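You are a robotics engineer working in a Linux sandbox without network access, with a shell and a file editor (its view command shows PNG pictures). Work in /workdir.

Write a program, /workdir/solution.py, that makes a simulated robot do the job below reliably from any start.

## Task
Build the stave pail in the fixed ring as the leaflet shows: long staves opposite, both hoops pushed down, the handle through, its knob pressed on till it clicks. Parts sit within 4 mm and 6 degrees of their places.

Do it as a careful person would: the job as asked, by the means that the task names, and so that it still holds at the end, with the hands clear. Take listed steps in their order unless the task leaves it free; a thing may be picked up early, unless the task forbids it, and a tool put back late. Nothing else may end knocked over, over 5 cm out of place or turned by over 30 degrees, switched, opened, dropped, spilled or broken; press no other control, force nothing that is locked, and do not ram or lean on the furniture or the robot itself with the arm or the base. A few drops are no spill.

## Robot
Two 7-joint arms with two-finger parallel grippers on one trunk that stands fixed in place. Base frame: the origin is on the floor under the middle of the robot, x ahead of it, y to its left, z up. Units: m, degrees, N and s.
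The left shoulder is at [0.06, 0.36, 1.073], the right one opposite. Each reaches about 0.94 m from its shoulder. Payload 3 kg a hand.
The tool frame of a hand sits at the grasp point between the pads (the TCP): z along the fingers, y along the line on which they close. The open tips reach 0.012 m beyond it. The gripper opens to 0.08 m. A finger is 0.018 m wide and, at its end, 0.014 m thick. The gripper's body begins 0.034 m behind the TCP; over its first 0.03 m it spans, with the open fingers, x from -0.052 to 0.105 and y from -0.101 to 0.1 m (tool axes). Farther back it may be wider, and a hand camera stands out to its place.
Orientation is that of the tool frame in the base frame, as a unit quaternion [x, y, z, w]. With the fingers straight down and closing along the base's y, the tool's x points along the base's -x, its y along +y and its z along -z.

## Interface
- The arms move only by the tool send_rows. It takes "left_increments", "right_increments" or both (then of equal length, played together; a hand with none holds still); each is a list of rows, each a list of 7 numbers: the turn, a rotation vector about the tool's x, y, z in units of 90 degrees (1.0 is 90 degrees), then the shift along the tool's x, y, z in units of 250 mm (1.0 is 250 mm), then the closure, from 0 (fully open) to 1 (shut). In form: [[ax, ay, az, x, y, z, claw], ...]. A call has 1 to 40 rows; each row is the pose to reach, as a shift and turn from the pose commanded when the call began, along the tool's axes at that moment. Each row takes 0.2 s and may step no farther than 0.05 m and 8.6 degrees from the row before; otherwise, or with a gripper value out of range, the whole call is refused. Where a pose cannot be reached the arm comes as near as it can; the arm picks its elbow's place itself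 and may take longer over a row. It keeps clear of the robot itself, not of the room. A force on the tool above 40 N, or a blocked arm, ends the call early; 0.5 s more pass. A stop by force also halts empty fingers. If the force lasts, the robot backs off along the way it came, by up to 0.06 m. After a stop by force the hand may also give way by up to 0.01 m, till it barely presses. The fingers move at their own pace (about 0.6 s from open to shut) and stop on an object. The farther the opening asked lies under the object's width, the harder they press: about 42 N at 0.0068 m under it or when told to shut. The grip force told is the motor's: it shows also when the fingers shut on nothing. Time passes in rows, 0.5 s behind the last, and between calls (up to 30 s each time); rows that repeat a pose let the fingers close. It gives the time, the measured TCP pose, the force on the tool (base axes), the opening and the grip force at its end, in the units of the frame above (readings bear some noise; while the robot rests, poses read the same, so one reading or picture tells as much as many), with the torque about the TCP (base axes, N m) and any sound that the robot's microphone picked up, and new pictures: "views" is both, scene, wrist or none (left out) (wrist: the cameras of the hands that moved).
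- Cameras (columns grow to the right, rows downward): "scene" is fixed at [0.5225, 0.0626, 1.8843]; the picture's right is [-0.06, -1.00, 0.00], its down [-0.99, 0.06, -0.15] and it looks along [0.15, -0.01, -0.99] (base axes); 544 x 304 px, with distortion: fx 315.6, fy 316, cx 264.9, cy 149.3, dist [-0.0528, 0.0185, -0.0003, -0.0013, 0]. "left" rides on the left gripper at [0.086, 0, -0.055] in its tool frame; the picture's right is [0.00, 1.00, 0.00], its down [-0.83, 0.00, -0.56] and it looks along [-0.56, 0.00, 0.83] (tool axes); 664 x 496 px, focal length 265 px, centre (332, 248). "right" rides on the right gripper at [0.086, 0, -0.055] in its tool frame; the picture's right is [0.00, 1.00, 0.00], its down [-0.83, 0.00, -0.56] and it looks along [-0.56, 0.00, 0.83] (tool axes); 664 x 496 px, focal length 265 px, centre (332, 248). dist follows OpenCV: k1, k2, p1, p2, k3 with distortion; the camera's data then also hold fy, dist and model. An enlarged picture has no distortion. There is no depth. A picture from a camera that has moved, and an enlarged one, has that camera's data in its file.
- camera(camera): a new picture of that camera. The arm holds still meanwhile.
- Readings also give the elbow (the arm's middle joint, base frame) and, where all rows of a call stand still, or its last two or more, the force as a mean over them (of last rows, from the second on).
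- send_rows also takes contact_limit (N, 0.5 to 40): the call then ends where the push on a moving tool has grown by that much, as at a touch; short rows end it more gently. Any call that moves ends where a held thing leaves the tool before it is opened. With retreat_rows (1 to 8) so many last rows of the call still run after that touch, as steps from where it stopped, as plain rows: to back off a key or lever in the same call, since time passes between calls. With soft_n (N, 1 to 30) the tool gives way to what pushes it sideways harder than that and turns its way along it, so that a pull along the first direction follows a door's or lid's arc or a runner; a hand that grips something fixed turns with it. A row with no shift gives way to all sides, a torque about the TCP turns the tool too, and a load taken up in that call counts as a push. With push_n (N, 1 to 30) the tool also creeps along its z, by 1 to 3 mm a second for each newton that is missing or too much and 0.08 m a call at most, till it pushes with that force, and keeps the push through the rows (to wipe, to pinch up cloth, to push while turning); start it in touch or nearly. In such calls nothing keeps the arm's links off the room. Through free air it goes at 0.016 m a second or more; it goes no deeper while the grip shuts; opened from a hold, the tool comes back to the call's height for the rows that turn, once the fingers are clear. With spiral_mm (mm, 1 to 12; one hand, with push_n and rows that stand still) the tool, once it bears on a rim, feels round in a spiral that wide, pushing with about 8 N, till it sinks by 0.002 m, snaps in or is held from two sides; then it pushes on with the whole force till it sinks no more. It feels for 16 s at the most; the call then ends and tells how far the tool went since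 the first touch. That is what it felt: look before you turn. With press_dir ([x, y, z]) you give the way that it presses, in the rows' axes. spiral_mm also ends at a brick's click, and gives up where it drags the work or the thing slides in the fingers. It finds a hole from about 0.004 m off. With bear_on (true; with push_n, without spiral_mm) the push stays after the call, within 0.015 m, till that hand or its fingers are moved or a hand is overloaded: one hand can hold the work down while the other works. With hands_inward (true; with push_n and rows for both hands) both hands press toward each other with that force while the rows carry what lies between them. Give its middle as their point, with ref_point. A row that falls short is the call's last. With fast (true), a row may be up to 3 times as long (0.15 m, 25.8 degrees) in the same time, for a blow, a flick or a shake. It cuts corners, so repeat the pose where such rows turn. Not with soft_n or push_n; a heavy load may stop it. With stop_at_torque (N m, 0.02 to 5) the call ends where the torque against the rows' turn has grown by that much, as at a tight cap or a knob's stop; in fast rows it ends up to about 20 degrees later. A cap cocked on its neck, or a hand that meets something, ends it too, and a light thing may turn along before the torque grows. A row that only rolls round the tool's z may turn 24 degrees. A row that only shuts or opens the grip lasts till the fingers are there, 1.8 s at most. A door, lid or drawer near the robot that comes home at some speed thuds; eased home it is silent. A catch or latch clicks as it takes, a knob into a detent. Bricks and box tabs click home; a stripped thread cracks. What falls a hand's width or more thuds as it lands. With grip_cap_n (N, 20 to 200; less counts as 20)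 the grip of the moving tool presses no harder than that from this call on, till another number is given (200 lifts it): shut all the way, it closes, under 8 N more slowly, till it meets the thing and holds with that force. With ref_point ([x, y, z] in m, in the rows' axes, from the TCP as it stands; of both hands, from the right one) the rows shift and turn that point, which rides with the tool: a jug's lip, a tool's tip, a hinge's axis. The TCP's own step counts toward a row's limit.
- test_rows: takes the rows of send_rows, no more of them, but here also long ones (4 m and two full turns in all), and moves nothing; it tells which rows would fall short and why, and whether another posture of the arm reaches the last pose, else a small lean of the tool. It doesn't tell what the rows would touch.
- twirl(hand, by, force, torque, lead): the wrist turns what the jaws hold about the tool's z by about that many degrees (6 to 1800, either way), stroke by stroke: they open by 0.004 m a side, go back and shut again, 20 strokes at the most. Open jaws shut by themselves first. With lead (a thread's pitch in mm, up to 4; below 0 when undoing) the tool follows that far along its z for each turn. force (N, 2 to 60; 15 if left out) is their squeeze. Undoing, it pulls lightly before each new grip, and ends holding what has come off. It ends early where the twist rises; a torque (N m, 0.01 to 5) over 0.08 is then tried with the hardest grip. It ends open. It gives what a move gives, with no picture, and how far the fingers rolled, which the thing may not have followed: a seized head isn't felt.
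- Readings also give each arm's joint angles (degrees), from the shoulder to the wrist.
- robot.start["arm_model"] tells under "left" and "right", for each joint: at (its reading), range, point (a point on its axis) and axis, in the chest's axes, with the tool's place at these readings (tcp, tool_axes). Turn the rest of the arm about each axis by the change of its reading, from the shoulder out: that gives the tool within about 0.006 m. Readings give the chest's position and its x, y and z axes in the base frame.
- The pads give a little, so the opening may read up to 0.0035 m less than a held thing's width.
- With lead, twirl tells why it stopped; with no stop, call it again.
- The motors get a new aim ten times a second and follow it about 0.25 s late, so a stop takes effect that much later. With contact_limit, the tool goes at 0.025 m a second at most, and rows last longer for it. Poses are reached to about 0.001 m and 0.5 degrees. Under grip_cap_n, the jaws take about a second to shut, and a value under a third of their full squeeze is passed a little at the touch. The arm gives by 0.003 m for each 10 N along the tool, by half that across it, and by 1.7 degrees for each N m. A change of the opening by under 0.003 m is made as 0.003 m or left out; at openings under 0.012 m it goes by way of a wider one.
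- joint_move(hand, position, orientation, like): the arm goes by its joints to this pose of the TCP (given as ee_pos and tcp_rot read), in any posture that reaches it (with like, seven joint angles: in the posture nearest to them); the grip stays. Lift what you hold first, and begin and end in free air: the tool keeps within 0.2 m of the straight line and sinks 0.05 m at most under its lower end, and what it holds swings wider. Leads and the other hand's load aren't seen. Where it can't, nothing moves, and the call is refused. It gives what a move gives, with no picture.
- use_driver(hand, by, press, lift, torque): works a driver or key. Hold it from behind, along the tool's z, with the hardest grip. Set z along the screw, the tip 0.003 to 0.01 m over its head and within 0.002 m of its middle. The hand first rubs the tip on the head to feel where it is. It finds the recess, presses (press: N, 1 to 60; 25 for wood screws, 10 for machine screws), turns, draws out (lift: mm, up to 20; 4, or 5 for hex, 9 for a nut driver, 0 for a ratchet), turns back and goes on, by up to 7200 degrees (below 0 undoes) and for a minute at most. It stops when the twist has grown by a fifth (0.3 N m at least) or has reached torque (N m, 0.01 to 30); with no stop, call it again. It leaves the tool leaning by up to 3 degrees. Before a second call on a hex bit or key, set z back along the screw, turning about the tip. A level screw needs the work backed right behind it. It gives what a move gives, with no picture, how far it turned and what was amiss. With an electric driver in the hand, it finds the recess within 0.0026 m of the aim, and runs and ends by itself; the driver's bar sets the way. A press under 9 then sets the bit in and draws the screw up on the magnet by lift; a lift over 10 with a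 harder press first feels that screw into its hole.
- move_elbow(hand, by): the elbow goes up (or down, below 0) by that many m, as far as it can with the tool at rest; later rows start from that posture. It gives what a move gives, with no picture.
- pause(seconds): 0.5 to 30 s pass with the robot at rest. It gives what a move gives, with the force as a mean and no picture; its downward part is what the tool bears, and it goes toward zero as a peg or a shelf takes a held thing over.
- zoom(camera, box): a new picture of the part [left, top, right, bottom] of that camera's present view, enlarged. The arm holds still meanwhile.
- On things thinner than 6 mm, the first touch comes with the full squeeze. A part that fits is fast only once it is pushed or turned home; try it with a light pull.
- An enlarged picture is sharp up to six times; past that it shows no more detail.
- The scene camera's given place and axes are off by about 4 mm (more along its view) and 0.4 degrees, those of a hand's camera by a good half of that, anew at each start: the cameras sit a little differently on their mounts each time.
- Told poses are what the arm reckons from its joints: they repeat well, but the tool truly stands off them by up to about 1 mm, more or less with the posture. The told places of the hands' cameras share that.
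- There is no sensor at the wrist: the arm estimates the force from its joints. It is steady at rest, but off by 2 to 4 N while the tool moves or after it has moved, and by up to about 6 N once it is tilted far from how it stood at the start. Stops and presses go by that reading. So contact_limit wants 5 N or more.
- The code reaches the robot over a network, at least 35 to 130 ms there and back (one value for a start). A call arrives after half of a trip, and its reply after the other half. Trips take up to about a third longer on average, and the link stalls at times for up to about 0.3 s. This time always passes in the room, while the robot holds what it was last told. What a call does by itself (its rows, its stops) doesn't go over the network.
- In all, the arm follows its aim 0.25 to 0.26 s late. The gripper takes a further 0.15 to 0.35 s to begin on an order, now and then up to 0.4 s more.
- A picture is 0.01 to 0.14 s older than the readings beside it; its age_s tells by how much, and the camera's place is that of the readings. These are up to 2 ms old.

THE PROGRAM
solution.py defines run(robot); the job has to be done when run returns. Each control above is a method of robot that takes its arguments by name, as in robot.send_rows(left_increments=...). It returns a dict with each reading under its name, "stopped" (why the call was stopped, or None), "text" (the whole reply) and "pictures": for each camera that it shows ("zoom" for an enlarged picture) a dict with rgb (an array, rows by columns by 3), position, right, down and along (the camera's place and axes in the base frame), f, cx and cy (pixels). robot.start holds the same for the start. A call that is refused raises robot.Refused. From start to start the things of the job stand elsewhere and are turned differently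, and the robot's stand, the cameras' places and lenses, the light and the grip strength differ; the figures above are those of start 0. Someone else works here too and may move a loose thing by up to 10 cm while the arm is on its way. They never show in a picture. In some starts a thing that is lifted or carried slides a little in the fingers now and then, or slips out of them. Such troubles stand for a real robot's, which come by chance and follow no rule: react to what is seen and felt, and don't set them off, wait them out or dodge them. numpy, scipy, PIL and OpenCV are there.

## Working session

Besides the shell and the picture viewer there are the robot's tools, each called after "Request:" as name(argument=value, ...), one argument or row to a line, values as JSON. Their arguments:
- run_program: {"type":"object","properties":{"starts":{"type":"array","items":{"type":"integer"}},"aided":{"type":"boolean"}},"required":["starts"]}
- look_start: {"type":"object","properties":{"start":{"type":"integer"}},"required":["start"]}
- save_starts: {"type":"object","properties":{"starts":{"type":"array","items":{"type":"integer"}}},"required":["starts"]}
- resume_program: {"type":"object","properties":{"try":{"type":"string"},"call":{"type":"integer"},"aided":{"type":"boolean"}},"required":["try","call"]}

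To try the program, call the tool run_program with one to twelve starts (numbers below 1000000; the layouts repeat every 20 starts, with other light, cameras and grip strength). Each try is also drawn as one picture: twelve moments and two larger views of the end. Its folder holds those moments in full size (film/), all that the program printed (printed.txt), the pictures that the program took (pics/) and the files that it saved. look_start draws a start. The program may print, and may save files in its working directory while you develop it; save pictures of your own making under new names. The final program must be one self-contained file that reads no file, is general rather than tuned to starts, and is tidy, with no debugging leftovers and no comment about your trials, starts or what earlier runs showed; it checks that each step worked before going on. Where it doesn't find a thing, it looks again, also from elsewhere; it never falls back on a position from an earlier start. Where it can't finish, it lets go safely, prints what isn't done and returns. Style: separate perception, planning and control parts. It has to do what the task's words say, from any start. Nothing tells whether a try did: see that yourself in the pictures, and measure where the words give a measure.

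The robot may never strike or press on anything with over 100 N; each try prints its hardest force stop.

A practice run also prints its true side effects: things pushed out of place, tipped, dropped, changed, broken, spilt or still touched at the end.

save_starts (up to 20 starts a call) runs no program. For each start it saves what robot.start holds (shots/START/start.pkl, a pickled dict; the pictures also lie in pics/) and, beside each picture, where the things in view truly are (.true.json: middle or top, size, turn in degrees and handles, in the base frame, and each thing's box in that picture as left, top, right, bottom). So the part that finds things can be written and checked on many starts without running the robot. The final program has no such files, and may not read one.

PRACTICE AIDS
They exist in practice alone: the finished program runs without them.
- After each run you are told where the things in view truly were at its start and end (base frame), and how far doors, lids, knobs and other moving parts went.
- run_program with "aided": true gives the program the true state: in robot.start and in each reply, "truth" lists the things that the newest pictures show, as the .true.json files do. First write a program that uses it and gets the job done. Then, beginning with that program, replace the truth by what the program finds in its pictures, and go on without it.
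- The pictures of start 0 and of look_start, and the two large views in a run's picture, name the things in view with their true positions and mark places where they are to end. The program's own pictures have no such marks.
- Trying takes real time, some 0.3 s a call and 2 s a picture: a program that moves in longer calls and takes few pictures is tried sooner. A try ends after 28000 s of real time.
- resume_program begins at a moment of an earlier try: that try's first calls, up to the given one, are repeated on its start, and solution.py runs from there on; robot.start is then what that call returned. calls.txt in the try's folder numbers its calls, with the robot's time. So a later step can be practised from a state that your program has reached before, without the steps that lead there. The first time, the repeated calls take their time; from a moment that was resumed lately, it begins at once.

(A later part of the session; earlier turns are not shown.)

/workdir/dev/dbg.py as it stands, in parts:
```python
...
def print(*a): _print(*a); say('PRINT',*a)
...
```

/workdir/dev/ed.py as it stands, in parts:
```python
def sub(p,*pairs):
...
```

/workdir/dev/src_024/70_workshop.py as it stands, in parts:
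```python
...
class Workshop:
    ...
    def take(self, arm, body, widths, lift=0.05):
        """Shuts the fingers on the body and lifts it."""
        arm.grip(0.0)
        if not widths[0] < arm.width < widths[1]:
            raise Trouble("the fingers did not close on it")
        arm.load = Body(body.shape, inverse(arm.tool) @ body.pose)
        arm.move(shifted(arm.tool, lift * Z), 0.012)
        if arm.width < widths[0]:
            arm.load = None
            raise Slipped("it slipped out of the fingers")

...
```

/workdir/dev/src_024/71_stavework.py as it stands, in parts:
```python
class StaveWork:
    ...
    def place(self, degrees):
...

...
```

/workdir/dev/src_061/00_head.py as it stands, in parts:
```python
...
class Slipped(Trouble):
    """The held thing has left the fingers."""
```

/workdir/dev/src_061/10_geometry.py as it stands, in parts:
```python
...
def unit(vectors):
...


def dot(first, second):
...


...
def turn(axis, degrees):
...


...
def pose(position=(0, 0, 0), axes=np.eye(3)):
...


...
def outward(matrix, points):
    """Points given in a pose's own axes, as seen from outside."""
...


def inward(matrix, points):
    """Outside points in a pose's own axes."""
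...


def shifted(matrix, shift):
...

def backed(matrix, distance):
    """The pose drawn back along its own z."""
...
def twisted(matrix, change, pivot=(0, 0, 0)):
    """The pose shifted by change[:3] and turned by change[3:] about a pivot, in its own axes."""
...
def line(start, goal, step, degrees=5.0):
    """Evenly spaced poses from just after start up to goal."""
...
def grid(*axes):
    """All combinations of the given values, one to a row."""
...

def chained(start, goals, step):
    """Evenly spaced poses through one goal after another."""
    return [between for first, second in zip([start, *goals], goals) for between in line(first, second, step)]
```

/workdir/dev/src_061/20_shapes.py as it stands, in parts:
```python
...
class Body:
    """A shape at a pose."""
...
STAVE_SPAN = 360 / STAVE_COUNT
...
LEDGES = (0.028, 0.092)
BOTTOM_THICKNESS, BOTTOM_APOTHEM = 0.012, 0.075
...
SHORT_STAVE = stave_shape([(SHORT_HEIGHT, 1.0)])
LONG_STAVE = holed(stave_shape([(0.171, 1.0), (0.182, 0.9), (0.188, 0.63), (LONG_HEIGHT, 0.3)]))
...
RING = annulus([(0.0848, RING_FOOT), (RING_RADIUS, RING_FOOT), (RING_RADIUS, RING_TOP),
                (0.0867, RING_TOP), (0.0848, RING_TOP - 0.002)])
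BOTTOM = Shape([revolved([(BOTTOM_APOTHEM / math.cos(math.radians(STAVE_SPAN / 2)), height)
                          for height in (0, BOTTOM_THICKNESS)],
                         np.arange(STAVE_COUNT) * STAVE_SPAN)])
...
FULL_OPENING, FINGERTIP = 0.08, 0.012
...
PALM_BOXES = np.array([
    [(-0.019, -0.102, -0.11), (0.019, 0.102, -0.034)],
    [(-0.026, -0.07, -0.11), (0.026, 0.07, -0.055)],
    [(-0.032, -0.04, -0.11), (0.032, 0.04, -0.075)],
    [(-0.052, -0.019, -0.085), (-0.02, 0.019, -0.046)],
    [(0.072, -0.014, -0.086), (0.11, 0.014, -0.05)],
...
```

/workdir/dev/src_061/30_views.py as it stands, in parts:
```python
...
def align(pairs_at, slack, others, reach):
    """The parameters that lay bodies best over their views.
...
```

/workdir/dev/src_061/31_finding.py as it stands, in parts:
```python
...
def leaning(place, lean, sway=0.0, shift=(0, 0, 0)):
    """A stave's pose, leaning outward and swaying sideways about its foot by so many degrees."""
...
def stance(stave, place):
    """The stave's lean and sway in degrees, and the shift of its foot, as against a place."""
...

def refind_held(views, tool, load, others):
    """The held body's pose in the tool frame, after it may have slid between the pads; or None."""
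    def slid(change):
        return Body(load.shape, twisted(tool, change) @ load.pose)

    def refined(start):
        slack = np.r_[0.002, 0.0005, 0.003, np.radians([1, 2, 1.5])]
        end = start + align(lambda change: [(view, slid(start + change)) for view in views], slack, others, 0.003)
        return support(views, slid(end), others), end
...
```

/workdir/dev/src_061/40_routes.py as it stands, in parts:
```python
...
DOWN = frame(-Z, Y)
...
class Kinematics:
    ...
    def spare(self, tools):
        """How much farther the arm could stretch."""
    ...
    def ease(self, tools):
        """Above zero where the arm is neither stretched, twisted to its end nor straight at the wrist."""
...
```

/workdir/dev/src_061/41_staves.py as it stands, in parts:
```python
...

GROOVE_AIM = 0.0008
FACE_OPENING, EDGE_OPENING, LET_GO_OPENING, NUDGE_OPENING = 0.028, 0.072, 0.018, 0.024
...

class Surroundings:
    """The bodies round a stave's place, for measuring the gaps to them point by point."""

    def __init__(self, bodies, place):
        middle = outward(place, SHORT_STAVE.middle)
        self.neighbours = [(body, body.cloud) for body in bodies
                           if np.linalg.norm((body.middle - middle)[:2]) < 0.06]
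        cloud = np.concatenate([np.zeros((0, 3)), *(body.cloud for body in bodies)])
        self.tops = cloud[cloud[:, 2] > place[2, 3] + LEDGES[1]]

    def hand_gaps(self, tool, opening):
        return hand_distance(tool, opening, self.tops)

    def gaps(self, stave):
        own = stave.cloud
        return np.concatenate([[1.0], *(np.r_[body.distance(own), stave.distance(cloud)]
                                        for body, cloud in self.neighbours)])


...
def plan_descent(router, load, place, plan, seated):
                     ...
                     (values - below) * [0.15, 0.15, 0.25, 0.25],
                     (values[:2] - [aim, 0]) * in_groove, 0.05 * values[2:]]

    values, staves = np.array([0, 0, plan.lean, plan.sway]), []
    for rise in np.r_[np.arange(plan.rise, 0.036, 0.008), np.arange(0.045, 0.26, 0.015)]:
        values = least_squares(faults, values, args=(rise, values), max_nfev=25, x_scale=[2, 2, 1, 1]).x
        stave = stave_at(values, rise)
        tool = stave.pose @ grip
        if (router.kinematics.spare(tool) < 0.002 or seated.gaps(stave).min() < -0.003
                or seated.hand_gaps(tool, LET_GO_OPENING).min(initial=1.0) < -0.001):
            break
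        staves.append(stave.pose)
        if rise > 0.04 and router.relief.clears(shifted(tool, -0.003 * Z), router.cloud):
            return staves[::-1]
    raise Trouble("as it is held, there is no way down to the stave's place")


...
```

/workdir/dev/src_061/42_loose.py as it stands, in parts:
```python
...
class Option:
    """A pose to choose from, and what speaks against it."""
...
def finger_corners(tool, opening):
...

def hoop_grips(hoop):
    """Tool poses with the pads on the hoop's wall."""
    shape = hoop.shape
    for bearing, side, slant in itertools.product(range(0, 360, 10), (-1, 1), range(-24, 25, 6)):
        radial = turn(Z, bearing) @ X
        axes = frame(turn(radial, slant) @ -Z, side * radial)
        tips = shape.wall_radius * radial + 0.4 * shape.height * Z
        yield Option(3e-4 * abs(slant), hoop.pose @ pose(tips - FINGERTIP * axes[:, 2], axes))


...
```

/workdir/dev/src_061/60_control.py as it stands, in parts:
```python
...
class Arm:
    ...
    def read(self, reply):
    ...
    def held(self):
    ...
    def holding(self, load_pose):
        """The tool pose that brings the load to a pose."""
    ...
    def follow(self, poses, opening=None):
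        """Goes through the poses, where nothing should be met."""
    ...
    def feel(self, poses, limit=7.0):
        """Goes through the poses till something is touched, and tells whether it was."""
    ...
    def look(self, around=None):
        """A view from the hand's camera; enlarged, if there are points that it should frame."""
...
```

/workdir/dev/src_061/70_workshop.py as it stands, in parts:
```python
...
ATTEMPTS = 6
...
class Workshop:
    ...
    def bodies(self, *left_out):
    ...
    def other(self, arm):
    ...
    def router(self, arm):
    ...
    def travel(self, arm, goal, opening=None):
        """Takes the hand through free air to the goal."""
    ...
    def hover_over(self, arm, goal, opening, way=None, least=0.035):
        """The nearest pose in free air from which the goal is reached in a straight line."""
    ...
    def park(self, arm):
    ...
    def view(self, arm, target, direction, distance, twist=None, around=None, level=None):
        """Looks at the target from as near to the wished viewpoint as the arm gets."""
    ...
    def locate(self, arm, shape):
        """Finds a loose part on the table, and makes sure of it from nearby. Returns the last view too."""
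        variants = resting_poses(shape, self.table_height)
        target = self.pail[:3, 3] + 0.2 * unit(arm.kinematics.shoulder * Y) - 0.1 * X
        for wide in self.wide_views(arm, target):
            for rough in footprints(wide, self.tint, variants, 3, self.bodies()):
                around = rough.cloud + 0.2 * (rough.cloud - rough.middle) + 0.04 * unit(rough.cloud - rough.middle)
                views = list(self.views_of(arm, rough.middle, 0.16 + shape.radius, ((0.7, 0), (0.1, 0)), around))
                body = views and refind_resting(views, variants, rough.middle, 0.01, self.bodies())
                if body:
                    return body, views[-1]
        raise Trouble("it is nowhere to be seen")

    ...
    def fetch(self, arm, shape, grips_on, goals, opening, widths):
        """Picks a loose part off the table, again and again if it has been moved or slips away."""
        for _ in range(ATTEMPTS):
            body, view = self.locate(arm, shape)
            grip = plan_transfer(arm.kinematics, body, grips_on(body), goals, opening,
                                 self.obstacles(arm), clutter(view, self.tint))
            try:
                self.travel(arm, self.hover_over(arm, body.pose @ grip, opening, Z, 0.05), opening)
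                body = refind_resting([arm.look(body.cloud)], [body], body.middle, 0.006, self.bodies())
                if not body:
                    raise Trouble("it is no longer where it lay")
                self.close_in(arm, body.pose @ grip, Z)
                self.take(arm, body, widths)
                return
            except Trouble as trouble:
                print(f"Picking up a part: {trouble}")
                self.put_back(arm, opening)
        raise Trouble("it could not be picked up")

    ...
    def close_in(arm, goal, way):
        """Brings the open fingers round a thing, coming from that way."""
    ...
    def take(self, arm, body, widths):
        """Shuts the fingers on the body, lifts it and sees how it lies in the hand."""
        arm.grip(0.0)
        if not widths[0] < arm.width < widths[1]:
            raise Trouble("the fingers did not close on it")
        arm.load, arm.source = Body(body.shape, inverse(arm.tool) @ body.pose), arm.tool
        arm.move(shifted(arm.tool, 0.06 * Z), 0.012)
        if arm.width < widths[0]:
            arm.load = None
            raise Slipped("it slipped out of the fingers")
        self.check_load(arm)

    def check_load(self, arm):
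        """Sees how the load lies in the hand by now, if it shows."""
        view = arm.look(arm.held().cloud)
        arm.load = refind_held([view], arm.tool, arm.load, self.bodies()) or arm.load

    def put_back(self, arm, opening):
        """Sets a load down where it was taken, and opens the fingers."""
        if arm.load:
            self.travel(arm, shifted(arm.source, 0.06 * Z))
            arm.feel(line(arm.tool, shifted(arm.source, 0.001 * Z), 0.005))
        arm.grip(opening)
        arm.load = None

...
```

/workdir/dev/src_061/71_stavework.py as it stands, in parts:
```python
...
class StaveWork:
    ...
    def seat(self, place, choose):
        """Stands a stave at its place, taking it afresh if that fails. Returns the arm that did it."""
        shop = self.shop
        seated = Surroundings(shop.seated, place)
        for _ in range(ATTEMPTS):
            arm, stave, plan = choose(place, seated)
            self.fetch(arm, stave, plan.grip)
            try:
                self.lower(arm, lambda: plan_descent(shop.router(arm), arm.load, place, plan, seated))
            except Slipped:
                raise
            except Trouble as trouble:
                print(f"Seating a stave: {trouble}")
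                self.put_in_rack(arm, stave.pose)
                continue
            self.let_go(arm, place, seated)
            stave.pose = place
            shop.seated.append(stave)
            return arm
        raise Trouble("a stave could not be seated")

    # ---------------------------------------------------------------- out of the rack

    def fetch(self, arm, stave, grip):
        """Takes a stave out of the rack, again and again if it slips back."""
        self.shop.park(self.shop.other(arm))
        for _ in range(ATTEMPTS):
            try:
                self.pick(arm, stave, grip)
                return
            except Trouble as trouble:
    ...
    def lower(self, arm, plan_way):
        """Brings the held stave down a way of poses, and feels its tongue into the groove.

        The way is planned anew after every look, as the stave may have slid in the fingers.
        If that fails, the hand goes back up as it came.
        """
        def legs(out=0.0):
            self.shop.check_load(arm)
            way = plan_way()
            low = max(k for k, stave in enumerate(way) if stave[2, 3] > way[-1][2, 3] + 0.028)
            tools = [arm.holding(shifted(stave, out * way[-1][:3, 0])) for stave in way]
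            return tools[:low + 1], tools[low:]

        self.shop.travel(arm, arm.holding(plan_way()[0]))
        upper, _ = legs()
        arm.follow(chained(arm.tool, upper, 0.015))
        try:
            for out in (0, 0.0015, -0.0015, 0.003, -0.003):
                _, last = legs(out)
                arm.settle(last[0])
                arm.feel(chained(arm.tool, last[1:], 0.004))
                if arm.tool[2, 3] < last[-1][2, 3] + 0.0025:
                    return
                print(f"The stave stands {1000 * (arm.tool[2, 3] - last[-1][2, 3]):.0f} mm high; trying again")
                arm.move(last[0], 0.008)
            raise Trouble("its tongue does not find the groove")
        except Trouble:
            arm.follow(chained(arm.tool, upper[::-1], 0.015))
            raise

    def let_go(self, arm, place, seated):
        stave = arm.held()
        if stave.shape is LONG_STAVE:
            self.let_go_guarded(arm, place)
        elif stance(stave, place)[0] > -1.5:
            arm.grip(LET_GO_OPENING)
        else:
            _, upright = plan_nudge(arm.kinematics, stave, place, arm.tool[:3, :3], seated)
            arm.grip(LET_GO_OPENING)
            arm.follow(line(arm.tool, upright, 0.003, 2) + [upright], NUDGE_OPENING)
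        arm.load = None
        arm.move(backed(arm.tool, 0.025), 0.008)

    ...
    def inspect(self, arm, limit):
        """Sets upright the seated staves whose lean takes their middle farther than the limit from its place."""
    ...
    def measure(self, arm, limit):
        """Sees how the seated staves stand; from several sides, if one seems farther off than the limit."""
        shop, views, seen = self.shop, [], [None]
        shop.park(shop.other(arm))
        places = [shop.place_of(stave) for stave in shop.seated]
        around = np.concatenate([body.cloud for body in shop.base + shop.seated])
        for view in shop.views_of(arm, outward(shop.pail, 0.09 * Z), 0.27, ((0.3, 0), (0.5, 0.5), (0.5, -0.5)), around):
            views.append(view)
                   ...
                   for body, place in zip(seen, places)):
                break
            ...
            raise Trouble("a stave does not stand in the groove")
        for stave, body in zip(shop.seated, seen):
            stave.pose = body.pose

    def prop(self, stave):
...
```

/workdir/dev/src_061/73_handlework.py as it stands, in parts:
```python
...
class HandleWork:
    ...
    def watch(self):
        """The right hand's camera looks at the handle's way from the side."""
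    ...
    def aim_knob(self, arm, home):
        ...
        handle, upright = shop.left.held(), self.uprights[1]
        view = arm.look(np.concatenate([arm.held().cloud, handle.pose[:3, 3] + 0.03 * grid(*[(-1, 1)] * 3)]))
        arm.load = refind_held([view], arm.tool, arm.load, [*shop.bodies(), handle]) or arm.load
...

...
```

View /workdir/pics/m.png

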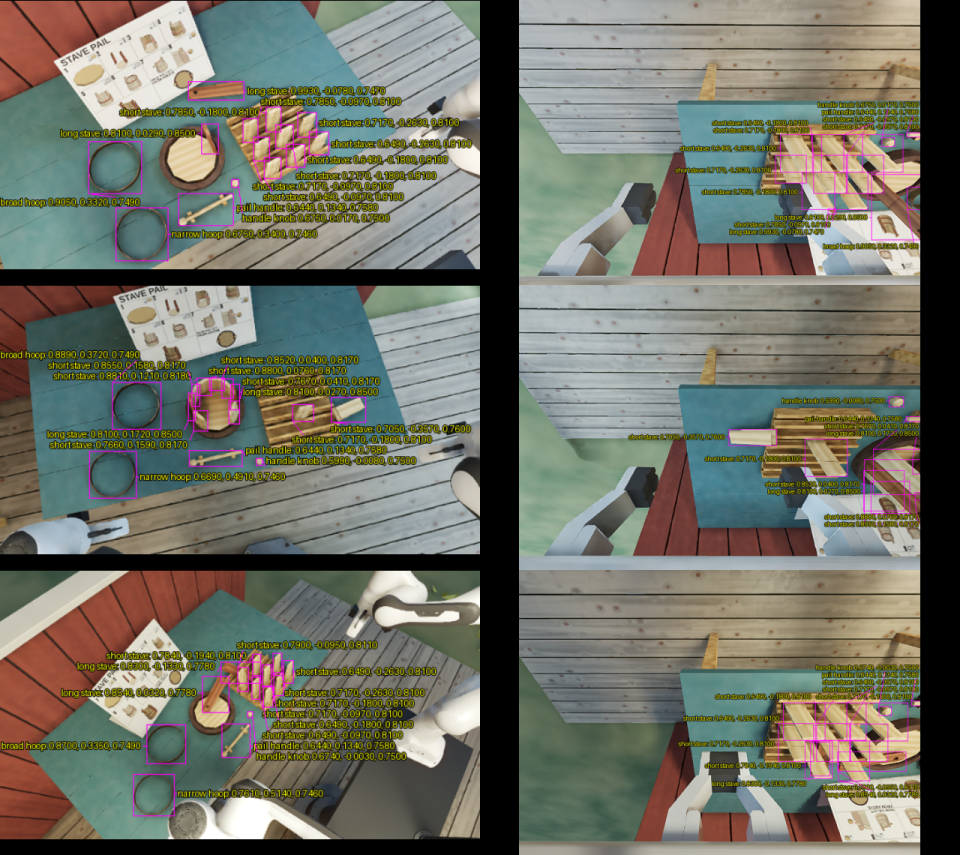

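```bash
cd /workdir; cat > dev/e1.py <<'EOF'
exec(open('/workdir/dev/ed.py').read())
sub('10_geometry.py',('def chained(','''def padded(points, margin):
    """The corners of a cube round each of the points."""
    return (np.reshape(points, (-1, 1, 3)) + grid(*[(-margin, margin)] * 3)).reshape(-1, 3)


def chained('''))
sub('31_finding.py',('def refind_held(','''def refind_bottom(views, pail, others):
    """The pose of the bottom, which lies loose in the ring. Each view may be off by a shift of its own."""
    def bottom_at(change):
        return twisted(pail, np.r_[change[:2], 0, 0, 0, change[2]])

    def pairs_at(change):
        return [(view, Body(shape, shifted(matrix, own))) for view, own in zip(views, change[3:].reshape(-1, 3))
                for shape, matrix in ((RING, pail), (BOTTOM, bottom_at(change)))]

    return bottom_at(align(pairs_at, [0.002, 0.002, 0.02] + [0.001] * 3 * len(views), others, 0.003))


def refind_held('''))
sub('41_staves.py',(('class Surroundings','    def hand_gaps'),'''class Surroundings:
    """The bodies round a stave's place, for measuring the gaps to them point by point.

    A stave that comes down straight wedges its neighbours back to their own places, so its
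    gaps are measured to those.
    """

    def __init__(self, bodies, place):
        middles = [(body, inward(place, body.middle)) for body in bodies]
        neighbours = [Body(body.shape, place @ pose(axes=turn(Z, np.sign(middle[1]) * STAVE_SPAN)))
                      for body, middle in middles if np.linalg.norm((middle - SHORT_STAVE.middle)[:2]) < 0.06]
        self.neighbours = [(body, body.cloud) for body in neighbours]
        cloud = np.concatenate([np.zeros((0, 3)), *(body.cloud for body in bodies)])
        self.tops = cloud[cloud[:, 2] > place[2, 3] + LEDGES[1]]

'''),
('''        if (router.kinematics.spare(tool) < 0.002 or seated.gaps(stave).min() < -0.003
                or seated.hand_gaps(tool, LET_GO_OPENING).min(initial=1.0) < -0.001):
''','''        askew = rise < BOTTOM_THICKNESS and np.abs(values[2:] - [plan.lean, plan.sway]).max() > 3
        if (askew or router.kinematics.spare(tool) < 0.002 or seated.gaps(stave).min() < -0.002
                or seated.hand_gaps(tool, LET_GO_OPENING).min(initial=1.0) < -0.0005):
'''))
sub('42_loose.py',('def hoop_grips(','''def plan_bottom_touch(kinematics, place, obstacles):
    """The pose at which the shut fingertips rest on the bottom, beside an empty place."""
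    tips = finger_corners(np.eye(4), 0.0)
    options = []
    for inset, bearing, tilt, roll in itertools.product((0.008, 0.03, 0.07), range(-180, 180, 15),
                                                        range(0, 61, 10), range(0, 360, 90)):
        axes = turn(Z, bearing) @ turn(Y, tilt) @ DOWN @ turn(Z, roll)
        spot = np.array([BOTTOM_APOTHEM - inset, 0, BOTTOM_THICKNESS]) - FINGERTIP * axes[:, 2]
        spot[2] = BOTTOM_THICKNESS - (tips @ axes.T)[:, 2].min()
        tool = place @ pose(spot, axes)
        tools = np.array([tool, backed(tool, 0.04), backed(tool, 0.08)])
        if kinematics.ease(tools).min() > 0.3 and outward(tool, PALM_BOXES.reshape(-1, 3))[:, 2].min() > place[2, 3]:
            gap = kinematics.gaps(tools, 0.0, obstacles).min()
            if gap > 0.003:
                options.append(Option(5e-5 * tilt - min(gap, 0.015), tool))
    return min(options, key=lambda option: option.cost, default=Option(math.inf, None))


def hoop_grips('''))
sub('70_workshop.py',
('''                self.take(arm, body, widths)
''','''                self.take(arm, body, widths)
                self.check_load(arm)
'''),
('''lifts it and sees how it lies in the hand."""''','''and lifts it."""'''),
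('''Shuts the fingers on the body, and lifts''','''Shuts the fingers on the body and lifts'''),
('''            raise Slipped("it slipped out of the fingers")
        self.check_load(arm)
''','''            raise Slipped("it slipped out of the fingers")
'''),
(('    def check_load(','    def put_back'),'''    def check_load(self, arm, watchers=()):
        """Sees how the load lies in the hand by now, if it shows; also through other hands' cameras."""
        views = [hand.look(padded(arm.held().cloud, 0.005)) for hand in (arm, *watchers)]
        arm.load = refind_held(views, arm.tool, arm.load, self.bodies()) or arm.load

'''),
('around = rough.cloud + 0.2 * (rough.cloud - rough.middle) + 0.04 * unit(rough.cloud - rough.middle)','around = padded(rough.cloud, 0.03 + 0.15 * shape.radius)'))
sub('73_handlework.py',('handle.pose[:3, 3] + 0.03 * grid(*[(-1, 1)] * 3)','padded(handle.pose[:3, 3], 0.03)'))
sub('71_stavework.py',
('            self.shop.check_load(arm)\n            way = plan_way()','            self.shop.check_load(arm, watchers)\n            way = plan_way()'),
('''        self.shop.travel(arm, arm.holding(plan_way()[0]))
''','''        self.shop.travel(arm, arm.holding(plan_way()[0]))
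        watchers = self.watch(arm)
'''),
('''    def let_go(self''','''    def watch(self, arm):
        """A hand sees its long stave only end on, so the other hand looks on. Returns the hands that do."""
        watcher, stave = self.shop.other(arm), arm.held()
        if stave.shape is LONG_STAVE:
            home = unit((watcher.kinematics.shoulder - stave.middle) * [1, 1, 0])
            with contextlib.suppress(NoWay):
                self.shop.view(watcher, stave.middle - 0.02 * Z, home + 0.6 * Z, 0.28, 0)
                return [watcher]
        return []

    def let_go(self'''),
('''        seated = Surroundings(shop.seated, place)
        for _ in range(ATTEMPTS):
            arm, stave, plan''','''        self.clear_groove(place)
        seated = Surroundings(shop.seated, place)
        for _ in range(ATTEMPTS):
            arm, stave, plan'''),
('''    # ---------------------------------------------------------------- out of the rack
''','''    def clear_groove(self, place):
        """Drags the loose bottom back with the fingertips if it has shifted over the place."""
        shop = self.shop
        for _ in range(3):
            shift = shop.base[1].pose[:3, 3] - shop.pail[:3, 3]
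            if dot(shift, place[:3, 0]) < 0.0013:
                return
            obstacles = np.concatenate([body.cloud for body in shop.bodies(shop.base[1])])
            plans = {arm: plan_bottom_touch(arm.kinematics, place, obstacles) for arm in shop.arms}
            arm = min(plans, key=lambda arm: plans[arm].cost)
            if plans[arm].pose is None:
                return
            print("The bottom has shifted; dragging it back")
            start = shifted(plans[arm].pose, 0.005 * Z)
            shop.park(shop.other(arm))
            shop.travel(arm, shop.hover_over(arm, start, 0.0), 0.0)
            shop.close_in(arm, start, -start[:3, 2])
            arm.feel(line(arm.tool, shifted(start, -0.008 * Z), 0.0015))
            pressed = shifted(arm.tool, -0.0015 * Z)
            dragged = shifted(pressed, -shift - 0.001 * unit(shift))
            arm.follow(chained(arm.tool, [pressed, dragged], 0.0005) + line(dragged, shifted(dragged, 0.006 * Z), 0.002))
            self.inspect(arm, 0.0035)

    # ---------------------------------------------------------------- out of the rack
'''),
('''        for stave, body in zip(shop.seated, seen):
            stave.pose = body.pose
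''','''        for stave, body, place in zip(shop.seated, seen, places):
            lean, sway, shift = stance(body, place)
            stave.pose = leaning(place, lean, sway, np.clip(shift, -GROOVE_PLAY, GROOVE_PLAY))
        shop.base[1].pose = refind_bottom(views, shop.pail, shop.seated + shop.fitted)
'''))
sub('41_staves.py',('GROOVE_AIM = 0.0008','GROOVE_AIM, GROOVE_PLAY = 0.0008, 0.0015'))
EOF
python3 dev/e1.py; python3 dev/t8.py; sed -n 476,482p runs/061_start57/calls.txt
```

```text
  nb -90 lean 0.0 sway -0.1 [-0.2 -1.4 -0.4]
061_start48 right c0.5 lean 1.8 sway 0.3 rise 3 side 1 slant 11 held off (np.float64(0.0007576866038486766), 5.68782291519023) now (3.056023840256201, 7.163548537669135, array([ 0., -0.,  0.]))
   lean  2.4 sway  2.0 [ 2.2 -3.9 75. ] hand 20.7 [ 27.2 -17.8  21.8] stave 5.0 spare 5.0
   lean  2.3 sway  2.0 [ 2.  -3.8 60. ] hand 18.0 [ 26.1 -15.7  17.6] stave 4.8 spare 5.8
   lean  2.4 sway  2.0 [ 1.6 -2.4 45. ] hand 16.6 [ 25.5 -14.9  13.1] stave 3.4 spare 6.7
   lean  2.5 sway  2.1 [ 1.2 -1.4 35. ] hand 15.8 [ 24.5 -14.   15.2] stave 2.4 spare 7.2
   lean  2.6 sway  2.1 [ 0.8 -0.1 27. ] hand 13.6 [ 30.1 -16.8 -26.1] stave 1.1 spare 7.3
   lean  2.4 sway  1.4 [ 0.8 -0.  19. ] hand 9.7 [ 28.1 -15.6 -30.6] stave 0.9 spare 5.0
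   lean  2.3 sway  1.4 [ 0.8 -0.  11. ] hand 8.5 [ 27.3 -14.3 -31.9] stave 0.9 spare 5.0
   lean  2.4 sway  1.4 [ 0. -0.  3.] hand 6.9 [ 31.2 -15.5 -50.5] stave 0.7 spare 5.0
  nb -90 lean 0.0 sway -0.1 [ 0.7 -1.6 -0.9]
061_start53 right c0.4 lean 1.6 sway 0.3 rise 3 side 1 slant 10 held off (np.float64(0.0038062060839365868), 3.0810176138384064) now (2.7115623800254767, 6.175528587008451, array([ 0., -0.,  0.]))
   lean  2.7 sway  2.0 [ 2.2 -3.9 75. ] hand 18.3 [ 23.6 -15.3  23. ] stave 5.0 spare 5.0
   lean  2.5 sway  1.9 [ 2.  -3.8 60. ] hand 15.1 [ 22.6 -13.   18.7] stave 4.8 spare 5.4
   lean  2.6 sway  2.0 [ 1.6 -2.4 45. ] hand 13.3 [ 22.1 -12.1  14.3] stave 3.4 spare 6.3
   lean  2.7 sway  2.1 [ 1.2 -1.4 35. ] hand 12.5 [ 21.5 -11.5  13.4] stave 2.4 spare 6.9
   lean  2.8 sway  2.1 [ 0.8 -0.1 27. ] hand 11.6 [ 20.6 -10.9  11.3] stave 1.1 spare 7.1
   lean  2.7 sway  1.4 [ 0.8 -0.  19. ] hand 8.2 [ 27.1 -13.1 -33.3] stave 0.9 spare 5.0
   lean  2.6 sway  1.4 [ 0.8 -0.  11. ] hand 7.0 [ 25.2 -11.3 -30.6] stave 0.9 spare 5.0
   lean  2.7 sway  1.4 [ 0. -0.  3.] hand 6.9 [ 29.6 -12.3 -49.1] stave 0.7 spare 5.0
  nb -90 lean -0.0 sway 0.1 [-0.8 -1.8 -0. ]
061_start59 left c0.2 lean 0.0 sway 0.4 rise 3 side 1 slant 8 held off (np.float64(0.004555471543994496), 7.037880640555071) now (5.654349999086188, 9.835546599180862, array([ 0., -0.,  0.]))
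476 744.0 s send_rows
477 745.0 s send_rows
478 746.0 s send_rows
479 746.9 s send_rows
480 747.0 s zoom
481 759.6 s send_rows
482 760.6 s send_rowsTraceback (most recent call last):
  File "/workdir/dev/t8.py", line 19, in <module>
    case('061_start48',450,234); case('061_start53',457,234); case('061_start59',509,234); case('061_start41',504,198); case('061_start57',302,-18)
                                                              ~~~~^^^^^^^^^^^^^^^^^^^^^^^
  File "/workdir/dev/t8.py", line 15, in case
    for p in plan_descent(S.router(arm),arm.load,place,plan,seated)[-8:]:
             ~~~~~~~~~~~~^^^^^^^^^^^^^^^^^^^^^^^^^^^^^^^^^^^^^^^^^^
  File "<string>", line 1257, in plan_descent
Trouble: as it is held, there is no way down to the stave's place
```

```bash
cd /workdir; ls; ls dev dev/src; wc -l dev/src/*; ls runs | tail -30
```

```text
dbg.txt
dev
pics
runs
shots
solution.py
start0
dev:
b.sh
b2.py
b3.py
base.py
c1.py
chk.py
dbg.py
e1.py
e2.py
e3.py
e4.py
e5.py
e6.py
e7.py
e8.py
ed.py
enumg.py
fake.py
geo.py
kin.py
lib.py
m1.py
m2.py
m3.py
mk.sh
mont.py
off.py
opt.py
opt2.py
opt3.py
opt4.py
r.sh
replay.py
src
src_024
src_048
src_050
src_061
t1.py
t2.py
t3.py
t4.py
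t5.py
t6.py
t7.py
t8.py
t9.py

dev/src:
00_head.py
10_geometry.py
20_shapes.py
30_views.py
31_finding.py
40_routes.py
41_staves.py
42_loose.py
60_control.py
70_workshop.py
71_stavework.py
72_hoopwork.py
73_handlework.py
80_run.py
    30 dev/src/00_head.py
   118 dev/src/10_geometry.py
   245 dev/src/20_shapes.py
   199 dev/src/30_views.py
   303 dev/src/31_finding.py
   220 dev/src/40_routes.py
   171 dev/src/41_staves.py
   174 dev/src/42_loose.py
   146 dev/src/60_control.py
   251 dev/src/70_workshop.py
   307 dev/src/71_stavework.py
    91 dev/src/72_hoopwork.py
   210 dev/src/73_handlework.py
    30 dev/src/80_run.py
  2495 total
047_start7
048_start3
048_start5
049_start3
050_start5
051_start20
051_start22
051_start29
051_start31
051_start32
051_start36
052_start22
053_start22
054_start22
055_start32
056_start32
057_start32
058_start32
059_start32
060_start22
061_start41
061_start44
061_start46
061_start48
061_start53
061_start54
061_start55
061_start57
061_start58
061_start59
```

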